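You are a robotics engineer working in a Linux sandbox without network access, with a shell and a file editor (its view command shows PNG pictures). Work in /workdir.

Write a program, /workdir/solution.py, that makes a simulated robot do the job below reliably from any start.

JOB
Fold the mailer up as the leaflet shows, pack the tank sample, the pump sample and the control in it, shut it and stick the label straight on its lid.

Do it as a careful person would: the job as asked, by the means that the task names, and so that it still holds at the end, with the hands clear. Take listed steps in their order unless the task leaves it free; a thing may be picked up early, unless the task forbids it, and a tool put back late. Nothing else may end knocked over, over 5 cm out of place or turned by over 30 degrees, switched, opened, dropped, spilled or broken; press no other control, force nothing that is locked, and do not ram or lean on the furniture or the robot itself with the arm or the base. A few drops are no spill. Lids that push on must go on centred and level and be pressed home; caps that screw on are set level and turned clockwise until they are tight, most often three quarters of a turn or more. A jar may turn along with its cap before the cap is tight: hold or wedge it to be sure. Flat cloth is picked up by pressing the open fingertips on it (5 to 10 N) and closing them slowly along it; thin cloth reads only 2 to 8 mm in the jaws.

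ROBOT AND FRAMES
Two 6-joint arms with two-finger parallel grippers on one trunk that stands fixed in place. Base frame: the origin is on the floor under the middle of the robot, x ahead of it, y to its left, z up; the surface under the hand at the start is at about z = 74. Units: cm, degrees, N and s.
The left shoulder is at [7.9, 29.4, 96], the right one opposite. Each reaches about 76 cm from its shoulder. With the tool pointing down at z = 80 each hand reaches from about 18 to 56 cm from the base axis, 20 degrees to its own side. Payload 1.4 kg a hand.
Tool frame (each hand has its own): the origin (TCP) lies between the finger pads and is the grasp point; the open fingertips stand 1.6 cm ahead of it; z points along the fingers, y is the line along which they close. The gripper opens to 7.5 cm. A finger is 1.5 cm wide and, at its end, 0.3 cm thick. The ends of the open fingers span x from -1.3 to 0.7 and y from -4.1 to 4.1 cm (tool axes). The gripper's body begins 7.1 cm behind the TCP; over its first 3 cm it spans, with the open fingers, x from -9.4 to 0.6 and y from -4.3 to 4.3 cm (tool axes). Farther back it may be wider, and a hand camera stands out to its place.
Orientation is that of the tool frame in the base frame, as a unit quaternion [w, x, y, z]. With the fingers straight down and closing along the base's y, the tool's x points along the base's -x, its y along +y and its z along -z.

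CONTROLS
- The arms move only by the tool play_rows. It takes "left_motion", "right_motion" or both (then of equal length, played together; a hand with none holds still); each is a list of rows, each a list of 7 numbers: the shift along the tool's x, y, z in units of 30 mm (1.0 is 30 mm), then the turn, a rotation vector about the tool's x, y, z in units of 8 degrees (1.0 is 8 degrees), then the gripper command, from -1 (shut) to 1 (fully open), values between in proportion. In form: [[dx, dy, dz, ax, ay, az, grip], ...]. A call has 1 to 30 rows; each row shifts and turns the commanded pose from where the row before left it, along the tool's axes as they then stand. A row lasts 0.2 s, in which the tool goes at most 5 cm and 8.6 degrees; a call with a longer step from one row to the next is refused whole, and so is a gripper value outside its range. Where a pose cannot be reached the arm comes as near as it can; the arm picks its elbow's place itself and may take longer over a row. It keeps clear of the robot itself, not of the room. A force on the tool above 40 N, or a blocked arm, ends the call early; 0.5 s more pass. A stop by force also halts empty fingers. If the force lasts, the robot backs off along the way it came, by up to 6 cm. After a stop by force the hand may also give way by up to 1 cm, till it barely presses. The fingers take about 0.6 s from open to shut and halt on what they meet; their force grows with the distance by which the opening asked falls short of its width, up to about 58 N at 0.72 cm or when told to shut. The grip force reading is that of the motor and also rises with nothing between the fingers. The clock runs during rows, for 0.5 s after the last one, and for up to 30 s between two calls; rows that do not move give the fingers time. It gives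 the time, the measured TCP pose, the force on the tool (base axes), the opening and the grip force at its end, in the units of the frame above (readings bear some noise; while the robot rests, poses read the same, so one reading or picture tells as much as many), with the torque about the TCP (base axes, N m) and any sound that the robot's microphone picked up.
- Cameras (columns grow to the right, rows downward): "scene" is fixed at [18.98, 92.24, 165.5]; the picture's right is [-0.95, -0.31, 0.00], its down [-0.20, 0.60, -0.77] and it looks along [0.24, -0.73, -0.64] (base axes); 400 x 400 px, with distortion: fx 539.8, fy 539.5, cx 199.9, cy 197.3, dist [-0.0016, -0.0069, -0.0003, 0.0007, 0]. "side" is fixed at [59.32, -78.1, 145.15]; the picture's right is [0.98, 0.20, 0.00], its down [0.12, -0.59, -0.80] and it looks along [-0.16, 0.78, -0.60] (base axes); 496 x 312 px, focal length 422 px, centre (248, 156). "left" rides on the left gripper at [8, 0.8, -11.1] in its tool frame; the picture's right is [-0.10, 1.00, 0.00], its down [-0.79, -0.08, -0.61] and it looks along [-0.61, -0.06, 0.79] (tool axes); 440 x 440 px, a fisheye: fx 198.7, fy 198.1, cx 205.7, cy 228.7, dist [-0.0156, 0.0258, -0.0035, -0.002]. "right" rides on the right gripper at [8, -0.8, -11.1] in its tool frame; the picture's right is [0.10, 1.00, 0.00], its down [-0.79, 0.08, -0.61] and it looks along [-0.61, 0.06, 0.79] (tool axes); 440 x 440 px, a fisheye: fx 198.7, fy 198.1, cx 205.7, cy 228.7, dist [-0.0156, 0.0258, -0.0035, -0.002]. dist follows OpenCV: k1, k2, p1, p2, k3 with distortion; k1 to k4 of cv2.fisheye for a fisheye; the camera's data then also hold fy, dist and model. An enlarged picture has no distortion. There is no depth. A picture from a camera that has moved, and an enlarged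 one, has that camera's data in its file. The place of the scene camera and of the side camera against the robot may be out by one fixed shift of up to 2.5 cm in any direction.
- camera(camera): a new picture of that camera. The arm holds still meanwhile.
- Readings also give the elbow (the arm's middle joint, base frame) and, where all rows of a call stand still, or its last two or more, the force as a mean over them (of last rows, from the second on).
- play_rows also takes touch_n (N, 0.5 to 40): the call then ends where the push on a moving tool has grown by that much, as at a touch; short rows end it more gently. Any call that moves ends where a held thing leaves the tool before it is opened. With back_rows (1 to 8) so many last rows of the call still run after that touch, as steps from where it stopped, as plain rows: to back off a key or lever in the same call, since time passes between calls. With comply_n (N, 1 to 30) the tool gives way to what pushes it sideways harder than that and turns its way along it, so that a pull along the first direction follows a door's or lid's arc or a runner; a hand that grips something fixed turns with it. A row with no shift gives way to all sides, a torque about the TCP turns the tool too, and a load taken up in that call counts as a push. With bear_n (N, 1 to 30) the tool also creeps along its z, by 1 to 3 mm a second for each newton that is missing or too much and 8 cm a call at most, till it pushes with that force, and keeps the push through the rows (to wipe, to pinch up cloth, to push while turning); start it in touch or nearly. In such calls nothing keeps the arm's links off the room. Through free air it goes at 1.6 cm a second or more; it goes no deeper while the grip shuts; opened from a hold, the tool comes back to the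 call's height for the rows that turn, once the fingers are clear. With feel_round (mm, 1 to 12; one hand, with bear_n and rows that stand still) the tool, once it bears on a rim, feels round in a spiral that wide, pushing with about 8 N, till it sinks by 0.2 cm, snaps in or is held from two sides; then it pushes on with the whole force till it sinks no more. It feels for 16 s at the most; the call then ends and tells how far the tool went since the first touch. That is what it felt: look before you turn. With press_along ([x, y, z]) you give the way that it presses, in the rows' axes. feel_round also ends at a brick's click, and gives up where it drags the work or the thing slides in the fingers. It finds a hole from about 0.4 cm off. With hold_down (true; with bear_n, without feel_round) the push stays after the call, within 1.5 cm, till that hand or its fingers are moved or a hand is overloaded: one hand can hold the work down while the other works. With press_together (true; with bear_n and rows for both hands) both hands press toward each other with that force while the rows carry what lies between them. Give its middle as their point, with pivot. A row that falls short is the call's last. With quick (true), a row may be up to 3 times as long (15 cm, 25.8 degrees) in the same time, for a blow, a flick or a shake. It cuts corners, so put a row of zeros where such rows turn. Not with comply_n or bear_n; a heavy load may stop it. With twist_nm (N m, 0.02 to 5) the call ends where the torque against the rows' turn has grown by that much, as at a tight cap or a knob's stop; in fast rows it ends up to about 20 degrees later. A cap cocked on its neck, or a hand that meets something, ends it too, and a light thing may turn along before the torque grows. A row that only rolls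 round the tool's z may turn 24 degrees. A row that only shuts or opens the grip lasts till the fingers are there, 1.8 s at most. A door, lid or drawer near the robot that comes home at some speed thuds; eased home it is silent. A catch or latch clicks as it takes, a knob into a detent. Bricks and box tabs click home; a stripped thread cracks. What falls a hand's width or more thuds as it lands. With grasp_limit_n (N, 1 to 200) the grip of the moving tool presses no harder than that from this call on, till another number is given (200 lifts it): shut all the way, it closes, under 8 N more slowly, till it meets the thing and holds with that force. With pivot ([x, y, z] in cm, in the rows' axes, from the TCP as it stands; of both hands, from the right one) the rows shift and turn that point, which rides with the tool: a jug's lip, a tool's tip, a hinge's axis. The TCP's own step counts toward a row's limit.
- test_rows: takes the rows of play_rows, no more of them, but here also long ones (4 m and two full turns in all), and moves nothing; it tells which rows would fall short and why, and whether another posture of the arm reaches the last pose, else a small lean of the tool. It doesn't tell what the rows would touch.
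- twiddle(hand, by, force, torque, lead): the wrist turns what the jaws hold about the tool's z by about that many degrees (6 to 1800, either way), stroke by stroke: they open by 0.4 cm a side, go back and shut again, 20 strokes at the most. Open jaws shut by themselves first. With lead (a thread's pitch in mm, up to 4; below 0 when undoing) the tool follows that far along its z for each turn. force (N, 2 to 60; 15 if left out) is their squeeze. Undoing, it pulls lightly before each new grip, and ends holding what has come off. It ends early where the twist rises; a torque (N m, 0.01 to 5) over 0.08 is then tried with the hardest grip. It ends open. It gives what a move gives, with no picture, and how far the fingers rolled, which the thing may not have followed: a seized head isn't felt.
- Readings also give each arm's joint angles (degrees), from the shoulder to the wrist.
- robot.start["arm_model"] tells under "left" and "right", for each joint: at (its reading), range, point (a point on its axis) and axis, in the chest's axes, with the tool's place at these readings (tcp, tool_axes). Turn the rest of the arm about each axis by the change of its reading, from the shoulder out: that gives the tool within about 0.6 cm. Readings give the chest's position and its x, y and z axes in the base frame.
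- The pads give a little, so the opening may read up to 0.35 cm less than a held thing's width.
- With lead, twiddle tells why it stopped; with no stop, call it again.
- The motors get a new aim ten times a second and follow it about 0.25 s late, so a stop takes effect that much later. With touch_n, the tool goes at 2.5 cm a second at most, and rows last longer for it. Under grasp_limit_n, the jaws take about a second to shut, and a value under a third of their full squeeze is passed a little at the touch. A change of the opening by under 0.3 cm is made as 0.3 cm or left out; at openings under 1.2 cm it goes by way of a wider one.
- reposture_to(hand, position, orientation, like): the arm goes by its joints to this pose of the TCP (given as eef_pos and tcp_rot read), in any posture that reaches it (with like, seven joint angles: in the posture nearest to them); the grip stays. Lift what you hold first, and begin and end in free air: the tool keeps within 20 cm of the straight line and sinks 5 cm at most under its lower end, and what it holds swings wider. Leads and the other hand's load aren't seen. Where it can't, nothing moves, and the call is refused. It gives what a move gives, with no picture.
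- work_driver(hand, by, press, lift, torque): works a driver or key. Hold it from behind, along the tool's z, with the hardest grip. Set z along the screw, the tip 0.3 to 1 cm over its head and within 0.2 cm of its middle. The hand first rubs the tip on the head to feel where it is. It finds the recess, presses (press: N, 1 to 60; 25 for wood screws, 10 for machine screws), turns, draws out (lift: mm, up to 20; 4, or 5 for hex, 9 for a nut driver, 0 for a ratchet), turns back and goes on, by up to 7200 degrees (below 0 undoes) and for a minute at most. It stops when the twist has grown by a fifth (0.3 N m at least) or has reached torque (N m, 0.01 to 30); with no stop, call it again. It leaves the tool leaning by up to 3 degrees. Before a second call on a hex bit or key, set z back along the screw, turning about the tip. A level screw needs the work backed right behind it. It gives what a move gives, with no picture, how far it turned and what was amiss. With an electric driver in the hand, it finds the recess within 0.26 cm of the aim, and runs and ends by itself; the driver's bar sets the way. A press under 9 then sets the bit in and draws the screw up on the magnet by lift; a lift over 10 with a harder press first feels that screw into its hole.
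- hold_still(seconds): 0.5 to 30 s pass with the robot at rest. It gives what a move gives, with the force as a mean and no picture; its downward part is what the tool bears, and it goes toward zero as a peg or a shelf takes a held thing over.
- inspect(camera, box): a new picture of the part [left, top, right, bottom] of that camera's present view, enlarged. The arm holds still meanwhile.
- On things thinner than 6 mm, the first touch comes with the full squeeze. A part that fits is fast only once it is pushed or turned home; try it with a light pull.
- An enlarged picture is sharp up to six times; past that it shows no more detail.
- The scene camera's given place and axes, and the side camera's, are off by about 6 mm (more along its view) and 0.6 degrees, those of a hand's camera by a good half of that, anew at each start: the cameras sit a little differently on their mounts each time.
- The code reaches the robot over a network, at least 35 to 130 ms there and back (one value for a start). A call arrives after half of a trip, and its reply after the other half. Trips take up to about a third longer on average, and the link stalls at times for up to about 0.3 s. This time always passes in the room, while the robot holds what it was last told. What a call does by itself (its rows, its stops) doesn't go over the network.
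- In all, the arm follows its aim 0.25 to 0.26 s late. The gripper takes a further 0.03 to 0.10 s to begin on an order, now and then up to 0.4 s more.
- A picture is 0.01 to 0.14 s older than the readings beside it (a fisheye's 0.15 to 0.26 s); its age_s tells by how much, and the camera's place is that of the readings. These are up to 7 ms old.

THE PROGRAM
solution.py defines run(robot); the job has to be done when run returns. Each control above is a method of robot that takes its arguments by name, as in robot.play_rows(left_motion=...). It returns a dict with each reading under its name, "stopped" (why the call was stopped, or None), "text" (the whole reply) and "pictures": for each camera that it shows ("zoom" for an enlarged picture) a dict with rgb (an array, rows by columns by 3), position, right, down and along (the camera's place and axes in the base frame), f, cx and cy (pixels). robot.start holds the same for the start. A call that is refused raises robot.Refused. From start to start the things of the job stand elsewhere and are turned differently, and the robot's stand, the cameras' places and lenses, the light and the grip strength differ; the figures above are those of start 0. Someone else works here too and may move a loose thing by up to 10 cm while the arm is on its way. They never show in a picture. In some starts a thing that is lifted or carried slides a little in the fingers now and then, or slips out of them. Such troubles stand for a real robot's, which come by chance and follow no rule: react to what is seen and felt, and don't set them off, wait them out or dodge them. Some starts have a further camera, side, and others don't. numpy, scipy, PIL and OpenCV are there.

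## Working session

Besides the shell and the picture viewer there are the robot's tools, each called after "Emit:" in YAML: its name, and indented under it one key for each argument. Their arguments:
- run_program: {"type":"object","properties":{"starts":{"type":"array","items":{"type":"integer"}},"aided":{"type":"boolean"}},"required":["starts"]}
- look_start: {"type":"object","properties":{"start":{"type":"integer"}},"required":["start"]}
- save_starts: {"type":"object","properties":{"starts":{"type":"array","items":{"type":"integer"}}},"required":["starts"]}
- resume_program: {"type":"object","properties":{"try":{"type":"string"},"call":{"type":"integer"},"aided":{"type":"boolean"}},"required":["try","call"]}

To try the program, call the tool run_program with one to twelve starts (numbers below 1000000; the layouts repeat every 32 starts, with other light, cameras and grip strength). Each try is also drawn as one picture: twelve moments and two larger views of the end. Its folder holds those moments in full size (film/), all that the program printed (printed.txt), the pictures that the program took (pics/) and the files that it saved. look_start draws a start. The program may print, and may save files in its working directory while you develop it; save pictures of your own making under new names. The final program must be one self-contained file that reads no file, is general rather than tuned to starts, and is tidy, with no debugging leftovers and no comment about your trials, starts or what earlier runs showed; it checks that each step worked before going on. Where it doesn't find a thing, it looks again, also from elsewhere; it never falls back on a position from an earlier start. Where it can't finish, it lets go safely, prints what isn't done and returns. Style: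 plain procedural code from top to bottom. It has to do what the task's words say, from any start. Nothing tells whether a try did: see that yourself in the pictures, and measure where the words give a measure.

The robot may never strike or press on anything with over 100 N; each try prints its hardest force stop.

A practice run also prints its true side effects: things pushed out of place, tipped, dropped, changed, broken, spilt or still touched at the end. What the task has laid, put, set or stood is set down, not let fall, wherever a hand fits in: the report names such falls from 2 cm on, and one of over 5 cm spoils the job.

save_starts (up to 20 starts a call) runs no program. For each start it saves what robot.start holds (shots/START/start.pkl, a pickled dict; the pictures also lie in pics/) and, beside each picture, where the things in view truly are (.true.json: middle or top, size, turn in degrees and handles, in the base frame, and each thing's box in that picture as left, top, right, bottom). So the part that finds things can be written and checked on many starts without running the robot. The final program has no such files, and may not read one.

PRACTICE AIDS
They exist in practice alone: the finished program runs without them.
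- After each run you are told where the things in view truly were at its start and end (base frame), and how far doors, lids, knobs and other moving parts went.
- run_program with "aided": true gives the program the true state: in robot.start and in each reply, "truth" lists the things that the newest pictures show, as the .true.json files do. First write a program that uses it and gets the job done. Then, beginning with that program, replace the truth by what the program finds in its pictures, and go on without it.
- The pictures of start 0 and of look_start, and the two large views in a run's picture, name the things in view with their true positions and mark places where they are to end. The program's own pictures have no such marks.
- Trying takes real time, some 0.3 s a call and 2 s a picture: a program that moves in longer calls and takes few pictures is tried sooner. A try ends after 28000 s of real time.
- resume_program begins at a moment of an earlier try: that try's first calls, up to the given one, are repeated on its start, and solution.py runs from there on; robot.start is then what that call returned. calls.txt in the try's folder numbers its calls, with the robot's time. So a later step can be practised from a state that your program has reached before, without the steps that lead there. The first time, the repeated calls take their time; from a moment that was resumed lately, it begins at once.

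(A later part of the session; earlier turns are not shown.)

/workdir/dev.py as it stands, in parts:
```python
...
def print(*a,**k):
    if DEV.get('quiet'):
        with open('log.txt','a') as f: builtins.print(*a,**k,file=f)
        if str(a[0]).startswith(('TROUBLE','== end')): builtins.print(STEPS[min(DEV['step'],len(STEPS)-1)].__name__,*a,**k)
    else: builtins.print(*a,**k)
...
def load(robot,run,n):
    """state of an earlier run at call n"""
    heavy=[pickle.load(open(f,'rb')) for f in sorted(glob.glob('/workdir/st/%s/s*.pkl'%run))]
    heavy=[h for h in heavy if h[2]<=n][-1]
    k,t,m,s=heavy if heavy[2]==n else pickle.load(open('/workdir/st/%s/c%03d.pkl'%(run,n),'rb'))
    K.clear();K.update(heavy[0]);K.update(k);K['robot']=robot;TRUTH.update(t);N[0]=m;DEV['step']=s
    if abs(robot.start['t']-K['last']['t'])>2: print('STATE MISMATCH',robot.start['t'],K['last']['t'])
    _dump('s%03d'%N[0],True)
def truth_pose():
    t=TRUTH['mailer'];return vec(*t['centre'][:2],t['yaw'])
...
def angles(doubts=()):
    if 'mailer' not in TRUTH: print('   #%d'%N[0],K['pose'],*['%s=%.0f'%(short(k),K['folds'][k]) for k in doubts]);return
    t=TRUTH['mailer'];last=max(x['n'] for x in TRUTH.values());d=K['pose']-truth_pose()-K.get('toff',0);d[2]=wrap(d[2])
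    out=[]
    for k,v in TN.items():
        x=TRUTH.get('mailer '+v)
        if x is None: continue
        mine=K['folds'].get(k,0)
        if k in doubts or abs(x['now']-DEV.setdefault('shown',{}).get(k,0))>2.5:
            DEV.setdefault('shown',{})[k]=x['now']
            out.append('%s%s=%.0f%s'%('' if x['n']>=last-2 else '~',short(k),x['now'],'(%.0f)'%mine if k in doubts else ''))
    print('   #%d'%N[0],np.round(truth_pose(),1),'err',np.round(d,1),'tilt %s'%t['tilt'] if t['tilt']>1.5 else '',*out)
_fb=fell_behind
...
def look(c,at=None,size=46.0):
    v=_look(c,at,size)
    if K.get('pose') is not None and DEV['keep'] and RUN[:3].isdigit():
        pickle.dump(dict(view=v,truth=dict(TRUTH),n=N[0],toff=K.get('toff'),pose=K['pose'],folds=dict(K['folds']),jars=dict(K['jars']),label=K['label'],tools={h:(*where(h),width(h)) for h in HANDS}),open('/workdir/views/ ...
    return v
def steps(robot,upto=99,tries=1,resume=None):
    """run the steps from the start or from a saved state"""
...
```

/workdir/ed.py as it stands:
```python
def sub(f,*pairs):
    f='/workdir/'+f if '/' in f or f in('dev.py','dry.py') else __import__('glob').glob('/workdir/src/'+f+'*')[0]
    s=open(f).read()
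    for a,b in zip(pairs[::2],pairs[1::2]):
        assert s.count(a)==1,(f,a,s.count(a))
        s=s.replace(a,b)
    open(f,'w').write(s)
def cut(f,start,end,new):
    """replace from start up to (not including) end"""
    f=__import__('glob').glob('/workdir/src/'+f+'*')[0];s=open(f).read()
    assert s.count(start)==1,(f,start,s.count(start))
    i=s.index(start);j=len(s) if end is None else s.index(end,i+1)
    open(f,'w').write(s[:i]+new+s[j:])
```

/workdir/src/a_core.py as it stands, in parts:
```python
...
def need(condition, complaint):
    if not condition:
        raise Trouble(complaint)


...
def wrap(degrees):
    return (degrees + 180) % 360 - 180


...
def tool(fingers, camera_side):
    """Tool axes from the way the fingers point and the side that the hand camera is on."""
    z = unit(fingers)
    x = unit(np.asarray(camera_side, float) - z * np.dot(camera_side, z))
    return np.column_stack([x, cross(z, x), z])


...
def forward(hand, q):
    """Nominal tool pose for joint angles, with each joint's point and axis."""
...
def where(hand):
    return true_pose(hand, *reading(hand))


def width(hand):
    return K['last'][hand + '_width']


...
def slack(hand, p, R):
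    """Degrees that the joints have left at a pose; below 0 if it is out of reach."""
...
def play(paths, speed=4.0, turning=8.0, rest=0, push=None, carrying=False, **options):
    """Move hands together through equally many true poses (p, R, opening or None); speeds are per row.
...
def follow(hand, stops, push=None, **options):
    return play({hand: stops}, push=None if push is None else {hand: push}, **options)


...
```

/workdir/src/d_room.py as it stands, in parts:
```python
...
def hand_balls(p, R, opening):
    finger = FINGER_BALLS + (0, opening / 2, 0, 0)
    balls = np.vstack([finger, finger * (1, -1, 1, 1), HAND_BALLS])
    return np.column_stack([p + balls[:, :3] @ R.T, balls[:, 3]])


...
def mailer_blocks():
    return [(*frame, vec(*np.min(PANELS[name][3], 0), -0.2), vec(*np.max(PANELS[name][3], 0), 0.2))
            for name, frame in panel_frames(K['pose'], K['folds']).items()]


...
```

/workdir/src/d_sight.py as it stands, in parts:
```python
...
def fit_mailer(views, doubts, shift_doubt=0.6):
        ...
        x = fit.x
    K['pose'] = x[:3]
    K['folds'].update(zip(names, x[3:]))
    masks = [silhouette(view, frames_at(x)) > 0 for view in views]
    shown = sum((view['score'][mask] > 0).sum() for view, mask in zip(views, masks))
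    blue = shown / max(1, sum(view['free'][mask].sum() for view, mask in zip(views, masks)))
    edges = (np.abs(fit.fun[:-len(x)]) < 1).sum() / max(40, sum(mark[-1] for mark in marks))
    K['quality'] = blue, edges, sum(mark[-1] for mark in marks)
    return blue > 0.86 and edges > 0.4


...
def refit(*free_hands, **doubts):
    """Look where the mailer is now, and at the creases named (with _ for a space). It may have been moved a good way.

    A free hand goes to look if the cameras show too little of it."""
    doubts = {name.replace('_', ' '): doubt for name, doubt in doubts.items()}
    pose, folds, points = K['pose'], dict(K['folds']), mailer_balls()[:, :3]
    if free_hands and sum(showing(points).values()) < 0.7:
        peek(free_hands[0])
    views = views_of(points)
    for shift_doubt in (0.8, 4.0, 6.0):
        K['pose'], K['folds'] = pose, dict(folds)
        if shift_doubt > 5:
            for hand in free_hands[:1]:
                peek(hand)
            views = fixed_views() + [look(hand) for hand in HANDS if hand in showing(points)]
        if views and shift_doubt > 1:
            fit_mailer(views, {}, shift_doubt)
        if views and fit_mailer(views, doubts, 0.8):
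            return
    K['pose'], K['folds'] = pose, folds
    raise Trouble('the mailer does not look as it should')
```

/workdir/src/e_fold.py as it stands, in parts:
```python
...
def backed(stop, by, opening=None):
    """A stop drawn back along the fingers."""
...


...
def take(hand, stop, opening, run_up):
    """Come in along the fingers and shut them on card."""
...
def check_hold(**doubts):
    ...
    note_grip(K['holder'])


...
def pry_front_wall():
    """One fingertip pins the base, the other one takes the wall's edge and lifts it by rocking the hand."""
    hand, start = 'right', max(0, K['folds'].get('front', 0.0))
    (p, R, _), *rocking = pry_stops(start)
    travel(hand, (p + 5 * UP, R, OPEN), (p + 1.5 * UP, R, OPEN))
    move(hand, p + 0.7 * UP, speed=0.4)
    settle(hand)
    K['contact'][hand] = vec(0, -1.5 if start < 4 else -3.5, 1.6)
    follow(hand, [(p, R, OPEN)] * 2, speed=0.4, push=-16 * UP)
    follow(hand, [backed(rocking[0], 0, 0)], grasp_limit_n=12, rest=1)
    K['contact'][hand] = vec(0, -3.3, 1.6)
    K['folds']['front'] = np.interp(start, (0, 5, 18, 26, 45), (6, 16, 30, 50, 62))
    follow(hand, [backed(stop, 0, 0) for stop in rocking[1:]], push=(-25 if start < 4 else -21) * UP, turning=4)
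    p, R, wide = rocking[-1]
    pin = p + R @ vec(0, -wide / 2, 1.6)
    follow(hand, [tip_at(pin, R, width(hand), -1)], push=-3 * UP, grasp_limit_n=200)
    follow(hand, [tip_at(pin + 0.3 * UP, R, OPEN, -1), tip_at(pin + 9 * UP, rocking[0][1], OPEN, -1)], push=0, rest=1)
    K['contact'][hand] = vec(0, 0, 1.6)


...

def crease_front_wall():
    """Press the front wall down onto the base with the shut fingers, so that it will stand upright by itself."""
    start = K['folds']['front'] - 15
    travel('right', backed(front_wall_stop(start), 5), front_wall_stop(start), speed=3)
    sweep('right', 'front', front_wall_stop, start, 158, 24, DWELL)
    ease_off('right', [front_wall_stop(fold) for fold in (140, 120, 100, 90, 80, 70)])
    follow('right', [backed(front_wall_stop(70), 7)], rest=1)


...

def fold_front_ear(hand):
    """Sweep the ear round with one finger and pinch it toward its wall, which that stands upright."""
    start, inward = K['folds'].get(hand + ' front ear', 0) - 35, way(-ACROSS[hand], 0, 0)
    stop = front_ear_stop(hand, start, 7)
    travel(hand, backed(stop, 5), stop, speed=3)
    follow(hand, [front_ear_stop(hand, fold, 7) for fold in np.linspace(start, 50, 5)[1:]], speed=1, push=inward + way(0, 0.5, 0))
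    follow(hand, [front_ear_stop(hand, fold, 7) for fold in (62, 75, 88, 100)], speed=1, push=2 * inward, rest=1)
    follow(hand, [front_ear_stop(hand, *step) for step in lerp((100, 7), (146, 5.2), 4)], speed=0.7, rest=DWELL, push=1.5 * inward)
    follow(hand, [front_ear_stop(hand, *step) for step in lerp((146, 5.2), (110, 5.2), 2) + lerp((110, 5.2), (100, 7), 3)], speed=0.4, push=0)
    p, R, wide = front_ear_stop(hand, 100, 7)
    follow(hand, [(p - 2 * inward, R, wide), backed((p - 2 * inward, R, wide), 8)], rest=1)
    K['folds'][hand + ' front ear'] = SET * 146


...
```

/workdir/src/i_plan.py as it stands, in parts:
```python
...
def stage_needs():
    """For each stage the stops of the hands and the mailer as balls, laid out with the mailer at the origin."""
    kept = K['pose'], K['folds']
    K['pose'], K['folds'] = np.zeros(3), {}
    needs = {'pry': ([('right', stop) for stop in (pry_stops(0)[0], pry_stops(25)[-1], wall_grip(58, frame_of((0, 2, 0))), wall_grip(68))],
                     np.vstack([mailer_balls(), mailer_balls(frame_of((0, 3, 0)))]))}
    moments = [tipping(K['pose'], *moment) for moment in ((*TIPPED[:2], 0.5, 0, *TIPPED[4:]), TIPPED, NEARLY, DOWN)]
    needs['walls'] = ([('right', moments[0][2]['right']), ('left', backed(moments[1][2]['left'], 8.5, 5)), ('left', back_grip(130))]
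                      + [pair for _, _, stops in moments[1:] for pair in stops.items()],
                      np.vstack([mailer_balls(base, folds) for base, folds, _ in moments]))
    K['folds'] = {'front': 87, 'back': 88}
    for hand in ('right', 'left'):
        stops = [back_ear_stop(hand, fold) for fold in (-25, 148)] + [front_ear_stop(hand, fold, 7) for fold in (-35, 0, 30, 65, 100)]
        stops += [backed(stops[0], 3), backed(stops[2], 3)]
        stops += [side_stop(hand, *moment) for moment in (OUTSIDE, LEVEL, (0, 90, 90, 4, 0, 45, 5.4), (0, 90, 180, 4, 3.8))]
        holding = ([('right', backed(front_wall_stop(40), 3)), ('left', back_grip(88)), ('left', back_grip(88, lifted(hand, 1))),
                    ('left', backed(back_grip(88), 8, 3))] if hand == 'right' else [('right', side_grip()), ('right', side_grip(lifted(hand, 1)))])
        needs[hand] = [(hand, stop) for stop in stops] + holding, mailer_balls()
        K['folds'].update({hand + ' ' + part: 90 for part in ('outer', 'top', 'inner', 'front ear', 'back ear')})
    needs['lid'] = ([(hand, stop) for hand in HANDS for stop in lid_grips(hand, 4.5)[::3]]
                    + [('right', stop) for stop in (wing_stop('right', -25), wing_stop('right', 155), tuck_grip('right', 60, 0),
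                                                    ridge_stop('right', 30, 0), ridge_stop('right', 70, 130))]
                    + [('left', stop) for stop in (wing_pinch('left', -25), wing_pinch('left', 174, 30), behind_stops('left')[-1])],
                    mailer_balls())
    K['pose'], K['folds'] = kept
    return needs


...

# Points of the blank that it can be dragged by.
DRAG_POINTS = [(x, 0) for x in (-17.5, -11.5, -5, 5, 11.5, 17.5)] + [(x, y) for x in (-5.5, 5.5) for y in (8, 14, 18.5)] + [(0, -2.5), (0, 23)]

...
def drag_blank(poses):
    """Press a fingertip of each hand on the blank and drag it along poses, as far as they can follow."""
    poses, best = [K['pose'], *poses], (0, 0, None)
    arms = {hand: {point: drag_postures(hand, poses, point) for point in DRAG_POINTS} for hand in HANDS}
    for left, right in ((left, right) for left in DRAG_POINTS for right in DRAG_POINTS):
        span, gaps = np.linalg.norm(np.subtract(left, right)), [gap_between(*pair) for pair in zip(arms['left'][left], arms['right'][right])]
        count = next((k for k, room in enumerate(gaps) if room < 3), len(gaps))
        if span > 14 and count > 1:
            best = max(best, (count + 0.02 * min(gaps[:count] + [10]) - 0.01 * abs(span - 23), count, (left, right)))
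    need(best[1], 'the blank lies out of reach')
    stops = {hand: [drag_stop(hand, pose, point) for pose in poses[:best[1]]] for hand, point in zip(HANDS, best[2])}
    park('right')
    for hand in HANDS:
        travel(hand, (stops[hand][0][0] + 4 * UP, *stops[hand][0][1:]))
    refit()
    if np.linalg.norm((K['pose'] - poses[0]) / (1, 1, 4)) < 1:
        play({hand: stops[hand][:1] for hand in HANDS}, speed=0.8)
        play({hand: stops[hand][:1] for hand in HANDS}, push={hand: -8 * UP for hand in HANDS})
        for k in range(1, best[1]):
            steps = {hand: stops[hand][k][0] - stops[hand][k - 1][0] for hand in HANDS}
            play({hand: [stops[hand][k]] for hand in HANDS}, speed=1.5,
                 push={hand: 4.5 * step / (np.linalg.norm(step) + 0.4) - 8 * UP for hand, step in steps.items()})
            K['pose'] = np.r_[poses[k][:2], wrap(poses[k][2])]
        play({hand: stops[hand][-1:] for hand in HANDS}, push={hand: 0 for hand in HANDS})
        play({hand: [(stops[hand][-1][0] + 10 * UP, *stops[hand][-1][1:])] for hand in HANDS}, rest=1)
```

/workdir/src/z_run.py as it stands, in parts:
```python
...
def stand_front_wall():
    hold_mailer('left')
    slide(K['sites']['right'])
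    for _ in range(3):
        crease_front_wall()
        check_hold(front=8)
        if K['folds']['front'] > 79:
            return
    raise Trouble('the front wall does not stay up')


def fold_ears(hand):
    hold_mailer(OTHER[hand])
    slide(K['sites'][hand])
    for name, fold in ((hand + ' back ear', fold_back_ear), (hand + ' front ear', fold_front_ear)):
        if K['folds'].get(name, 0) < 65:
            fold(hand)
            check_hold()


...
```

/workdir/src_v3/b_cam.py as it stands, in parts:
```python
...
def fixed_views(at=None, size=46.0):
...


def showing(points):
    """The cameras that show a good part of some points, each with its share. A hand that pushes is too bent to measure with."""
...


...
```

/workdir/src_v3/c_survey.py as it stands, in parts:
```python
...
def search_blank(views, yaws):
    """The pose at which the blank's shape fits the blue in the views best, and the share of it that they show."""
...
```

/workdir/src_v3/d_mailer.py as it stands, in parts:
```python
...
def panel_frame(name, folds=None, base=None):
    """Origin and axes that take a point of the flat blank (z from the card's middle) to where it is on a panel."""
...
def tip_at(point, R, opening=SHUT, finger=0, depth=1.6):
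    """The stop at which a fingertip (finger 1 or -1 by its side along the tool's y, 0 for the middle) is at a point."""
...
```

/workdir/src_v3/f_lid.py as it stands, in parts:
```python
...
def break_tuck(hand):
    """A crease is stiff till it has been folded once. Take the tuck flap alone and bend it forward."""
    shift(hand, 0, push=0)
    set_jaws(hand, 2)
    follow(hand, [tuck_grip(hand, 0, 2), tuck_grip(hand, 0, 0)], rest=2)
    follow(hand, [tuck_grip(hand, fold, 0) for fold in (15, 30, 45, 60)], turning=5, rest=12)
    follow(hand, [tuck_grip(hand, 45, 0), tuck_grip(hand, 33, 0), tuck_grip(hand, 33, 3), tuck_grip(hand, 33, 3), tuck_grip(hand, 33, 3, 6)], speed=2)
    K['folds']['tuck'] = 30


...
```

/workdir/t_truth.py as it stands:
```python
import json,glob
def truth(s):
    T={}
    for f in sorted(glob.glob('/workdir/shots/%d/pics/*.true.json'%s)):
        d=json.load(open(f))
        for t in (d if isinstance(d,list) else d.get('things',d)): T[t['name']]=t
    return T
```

```bash
cd /workdir && cat > e3.py <<'EOF'
from ed import *
sub('d_sight',"return blue > 0.86 and edges > 0.4","return blue > 0.75 and edges > 0.55",
'''            views = fixed_views() + [look(hand) for hand in HANDS if hand in showing(points)]
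''','''            views = fixed_views() + [look(hand) for hand in HANDS if hand in showing(points)]
            if folds.get('back', 0) < 20:
                K['pose'] = search_blank(views, np.arange(0, 360, 4))[0]
''',"        if views and shift_doubt > 1:\n","        if views and shift_doubt > 1:\n")
sub('i_','''DRAG_POINTS = [(x, 0) for x in (-17.5, -11.5, -5, 5, 11.5, 17.5)] + [(x, y) for x in (-5.5, 5.5) for y in (8, 14, 18.5)] + [(0, -2.5), (0, 23)]''',
'''DRAG_POINTS = [(x, 0) for x in (-11.5, -5.5, 5.5, 11.5)] + [(x, y) for x in (-3.5, 3.5) for y in (-2.5, 8, 13, 16.5)]''',
"# Points of the blank that it can be dragged by.","# Points of the blank to drag it by, well inside because the fingertips creep over the card.")
cut('i_','''        for k in range(1, best[1]):''',None,'''        steps = {hand: np.diff([p for p, _, _ in stops[hand]], axis=0) for hand in HANDS}
        drags = {hand: [step / (np.linalg.norm(step) + 0.4) for step in steps[hand]] for hand in HANDS}
        K['pose'] = np.r_[poses[best[1] - 1][:2], wrap(poses[best[1] - 1][2])]
        play({hand: stops[hand][1:] for hand in HANDS}, speed=2.5, push={hand: [6 * drag - 7 * UP for drag in drags[hand]] for hand in HANDS})
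        play({hand: [(stops[hand][-1][0] + height * UP, *stops[hand][-1][1:]) for height in (0.5, 10)] for hand in HANDS},
             push={hand: 0 for hand in HANDS}, rest=1)
''')
sub('i_',"poses, best = [K['pose'], *poses], (0, 0, None)","poses, best = [K['pose'], *poses[:7]], (0, 0, None)","push={hand: -8 * UP for hand in HANDS})","push={hand: -7 * UP for hand in HANDS})")
cut('e_','''    follow(hand, [backed(stop, 0, 0) for stop in rocking[1:]]''','''    K['contact'][hand] = vec(0, 0, 1.6)
''','''    follow(hand, [backed(stop, 0, 0) for stop in rocking[1:]], push=-23 * UP, turning=4)
    p, R = where(hand)
    pin = p + R @ vec(0, -width(hand) / 2, 1.6)
    follow(hand, [tip_at(pin + 0.4 * UP, R, opening, -1) for opening in np.linspace(width(hand), OPEN, 4)[1:]]
           + [tip_at(pin + 9 * UP, rocking[0][1], OPEN, -1)], push=0, rest=1, grasp_limit_n=200)
''')
sub('e_','''def crease_front_wall():
    """Press the front wall down onto the base with the shut fingers, so that it will stand upright by itself."""''',
'''def crease_front_wall(force):
    """Press the front wall down toward the base with the shut fingers, so that it will stand upright by itself."""''',
"start, 158, 24, DWELL)","start, 156, force, DWELL)",
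'''def fold_front_ear(hand):''','''def ear_grip(hand, fold, opening, out=0.0):
    name, side = hand + ' front ear', ACROSS[hand]
    origin, axes = panel_frame(name, {name: fold, 'front': 86})
    return tip_at(origin + axes @ vec(side * (11.2 + out), -7.4 - out, 0), axes @ tool((-side, 1, 0), (side, 0, 0)), opening)


def break_front_ear(hand):
    """A crease is stiff till it has been folded once, too stiff for the loose wall to stand a push. So take the ear and bend it."""
    start = K['folds'].get(hand + ' front ear', 0)
    take(hand, ear_grip(hand, start, 0), 3.5, 5)
    follow(hand, [ear_grip(hand, fold, 0) for fold in np.linspace(start, 55, 5)[1:]], turning=6, rest=6)
    follow(hand, [ear_grip(hand, 42, 0), ear_grip(hand, 28, 0)] + [ear_grip(hand, 28, 3)] * 2 + [ear_grip(hand, 28, 3, 4)], speed=2)
    K['folds'][hand + ' front ear'] = 28


def fold_front_ear(hand):''',
'''    start, inward = K['folds'].get(hand + ' front ear', 0) - 35, way(-ACROSS[hand], 0, 0)
''','''    if hand == 'right' and K['folds'].get('right front ear', 0) < 20:
        break_front_ear(hand)
    start, inward = min(K['folds'].get(hand + ' front ear', 0) - 35, 20), way(-ACROSS[hand], 0, 0)
''')
sub('f_',"""A crease is stiff till it has been folded once. Take the tuck flap alone and bend it forward.""","""Take the tuck flap alone and bend it forward, which softens its crease.""")
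sub('z_','''    for _ in range(3):
        crease_front_wall()
        check_hold(front=8)
''','''    for force in (14, 19, 24):
        crease_front_wall(force)
        check_hold(front=8, left_front_ear=4, right_front_ear=4)
''','''        if K['folds'].get(name, 0) < 65:
            fold(hand)
            check_hold()
''','''        for _ in range(3):
            if K['folds'].get(name, 0) < 45:
                fold(hand)
                check_hold(**{name: 35}, front=4)
        need(K['folds'][name] >= 45, f'the {name} does not stay folded')
''')
sub('dev.py',"    print('   #%d'%N[0],np.round(truth_pose(),1),'err',np.round(d,1),","    q=K.pop('quality',(1,1,0))\n    print('   #%d'%N[0],np.round(truth_pose(),1),'err',np.round(d,1),'q%d/%d'%(100*q[0],100*q[1]) if q[1]<0.75 else '',")
EOF
python3 e3.py && export OMP_NUM_THREADS=1 && (timeout 500 python3 dry.py 1 2 3 14 > d1.txt 2>&1 & timeout 500 python3 dry.py 15 21 25 27 > d2.txt 2>&1; wait; cat d1.txt d2.txt | cut -c1-420)
```

```text
1 w[40.5 0 -90] p[34.5 -2 -90] r[40.5 0 -85] l[40.5 -2 -95] l[40.5 0 -90] drag[44.1 -14.3 6.5] drag[38.5 -11 -49.8] drag[34.5 -2 -90] c[56 26] t[50 32] t=687 calls=335 pics=121 peeks=0 swing=[0, 75] cpu=16
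      fold_right_ear:slack=-28.9 shut_lid:slack=2.7 stick_label:trunk=0.4 
2 w[40.5 0 -90] p[34.5 -2 -90] r[36 6 -80] l[40.5 -2 -95] l[40.5 0 -90] drag[34.5 -2 -90] t[52 26] t=646 calls=317 pics=101 peeks=1 swing=[75, 50] cpu=14
      stand_front_wa:trunk=0.3 fold_right_ear:slack=-29.8 shut_lid:slack=2.7 stick_label:trunk=0.4 
3 w[40.5 0 -90] p[34.5 -2 -90] r[40.5 4 -80] l[40.5 -2 -95] l[40.5 0 -90] drag[43.6 9.2 -164.7] drag[37.2 4.6 -112.4] drag[34.5 -2 -90] t=643 calls=320 pics=129 peeks=0 swing=[0, 25] cpu=15
      fold_right_ear:slack=-41.5 shut_lid:slack=2.7 stick_label:trunk=0.4 
14 w[40.5 4 -90] p[34.5 4 -100] r[33 14 -65] l[40.5 -2 -95] l[40.5 0 -90] t[60 28] p[66 28] c[28 30] drag[45.4 4.1 31.9] drag[39.9 4.1 -34] drag[35.7 4 -85.3] drag[34.5 4 -100] c[54 28] t=741 calls=363 pics=140 peeks=0 swing=[0, 50] cpu=23
      raise_back_wal:trunk=0.2 stand_front_wa:trunk=-0.7 fold_right_ear:slack=-42.0 shut_lid:slack=2.7 
15 w[40.5 0 -90] p[34.5 -2 -90] r[40.5 10 -75] l[40.5 -2 -95] l[40.5 0 -90] drag[40.5 4.1 -160.9] drag[35.8 -0.7 -105.8] t=634 calls=320 pics=122 peeks=0 swing=[0, 25] cpu=16
      fold_right_ear:slack=-39.3 shut_lid:slack=2.8 
21 w[40.5 8 -85] p[34.5 6 -105] r[33 16 -65] l[40.5 0 -95] l[40.5 0 -90] p[62 32] drag[40.8 18.8 -158.1] drag[35.3 7.6 -111.6] c[52 34] t=651 calls=325 pics=117 peeks=0 swing=[50, 0] cpu=19
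      raise_back_wal:trunk=-0.2 stand_front_wa:trunk=-0.7 fold_right_ear:slack=-38.2 fold_right_sid:feeder=0.6 shut_lid:slack=0.0 stick_label:slack=0.0 
25 w[39 2 -95] p[34.5 0 -95] r[39 6 -95] l[40.5 -2 -95] l[40.5 0 -90] c[54 26] drag[37.6 1.6 -80.8] drag[34.5 0 -95] p[40 32] t=680 calls=331 pics=115 peeks=0 swing=[75, 75] cpu=15
      :slack=2.7 raise_back_wal:slack=2.3 raise_back_wal:trunk=0.4 stand_front_wa:jars=-0.7 fold_right_ear:slack=0.9 fold_right_ear:jars=-0.7 fold_right_sid:jars=-1.2 fold_left_ears:jars=-1.2 shut_lid:slack=2.7 stick_label:trunk=0.4 
27 w[42 4 -80] p[34.5 6 -105] r[39 14 -75] l[40.5 -2 -95] l[40.5 0 -90] t[50 32] p[64 28] c[58 30] drag[36.8 8.6 -89.7] drag[34.5 6 -105] t=681 calls=341 pics=116 peeks=0 swing=[75, 0] cpu=17
      lift_front_wal:feeder=-0.4 raise_back_wal:trunk=0.0 fold_right_ear:slack=-28.7 fold_left_side:feeder=0.1 pack_jars:feeder=0.1 shut_lid:slack=2.8 stick_label:trunk=0.4 
```

```bash
cd /workdir && cat > t_s.py <<'EOF'
from dev import *
h=pickle.load(open(sorted(glob.glob('st/111_12/s*.pkl'))[-1],'rb'))[0];K.update(h);K['folds']={'front':86,'back':88,'right back ear':85}
for site in ((40.5,0,-85),(36,6,-80),(33,14,-65)):
  K['pose']=vec(*site);print(site)
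  for cam in (1,-1):
    o=[]
    for l in (-10,0,10,20,30):
        s=[];g=[]
        for fold in (0,25,50):
            origin,axes=panel_frame('right front ear',{'right front ear':fold})
            stop=tip_at(origin+axes@vec(11.4,-8,0),axes@tool((-sin(l),cos(l),0),(cam,0,0)),3)
            s.append(slack('right',*stop[:2]));B=dict(zip(PANELS,mailer_blocks()));g.append(gap(hand_balls(*stop),[B[k] for k in ('lid','right wing','tuck')]))
        o.append('%d:%s g%.1f'%(l,np.round(s),min(g)))
    print('  ',cam,*o)
EOF
python3 t_s.py
```

```text
(40.5, 0, -85)
   1 -10:[44 42 16] g3.7 0:[52 37 11] g2.4 10:[50 32 6] g2.4 20:[44 26 1] g3.1 30:[40 20 0] g2.1
   -1 -10:[2 28 53] g1.0 0:[8 33 48] g-0.5 10:[13 38 41] g-0.6 20:[17 43 32] g-0.7 30:[22 45 22] g-0.8
(36, 6, -80)
   1 -10:[41 47 21] g3.7 0:[50 42 17] g2.4 10:[51 37 12] g2.4 20:[45 32 6] g3.1 30:[40 27 0] g2.1
   -1 -10:[0 23 48] g1.0 0:[2 28 48] g-0.5 10:[6 33 42] g-0.6 20:[11 38 34] g-0.7 30:[15 43 25] g-0.8
(33, 14, -65)
   1 -10:[35 38 12] g3.7 0:[43 34 8] g2.4 10:[50 29 4] g2.4 20:[51 25 0] g3.1 30:[48 19 0] g2.1
   -1 -10:[4 30 47] g1.0 0:[9 34 39] g-0.5 10:[13 39 29] g-0.6 20:[17 40 18] g-0.7 30:[20 35 2] g-0.8
```

```bash
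cd /workdir && cat > e4.py <<'EOF'
from ed import *
cut('e_','def ear_grip','def fold_front_ear','''def ear_grip(fold, opening):
    """The stop at which the right hand has its front ear between the fingers, from above."""
    origin, axes = panel_frame('right front ear', {'right front ear': fold, 'front': 86})
    return tip_at(origin + axes @ vec(11.8, -8.1, 0), axes @ tool((0, 1, 0), (1, 0, 0)), opening)


def break_front_ear():
    """A crease is stiff till it has been folded once, too stiff for the loose wall to stand a push. So take the ear and bend it."""
    start = K['folds'].get('right front ear', 0)
    take('right', ear_grip(start, 0), 3.5, 5)
    follow('right', [ear_grip(fold, 0) for fold in np.linspace(start, 50, 5)[1:]], turning=6, rest=6)
    follow('right', [ear_grip(38, 0), ear_grip(26, 0), ear_grip(26, 3), ear_grip(26, 3), backed(ear_grip(26, 3), 5)], speed=2)
    K['folds']['right front ear'] = 26


''')
sub('e_',"break_front_ear(hand)","break_front_ear()")
sub('i_',"stops += [backed(stops[0], 3), backed(stops[2], 3)]","stops += [backed(stops[0], 3), backed(stops[2], 3)] + [ear_grip(0, 3.5), ear_grip(50, 0)] * (hand == 'right')")
EOF
python3 e4.py && cat > solution.py <<'EOF'
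import sys; sys.path.insert(0,'/workdir')
from dev import *
def run(robot):
    DEV['quiet']=True
    steps(robot,tries=2)
EOF
OMP_NUM_THREADS=1 timeout 500 python3 dry.py 0 | cut -c1-300
```

```text
0 w[40.5 0 -90] p[34.5 -2 -90] r[39 4 -80] l[40.5 -2 -95] l[40.5 0 -90] drag[34.5 -2 -90] p[52 26] t=627 calls=313 pics=114 peeks=0 swing=[50, 0] cpu=12
      pack_jars:slack=0.1 shut_lid:slack=2.7 stick_label:trunk=0.4 
```

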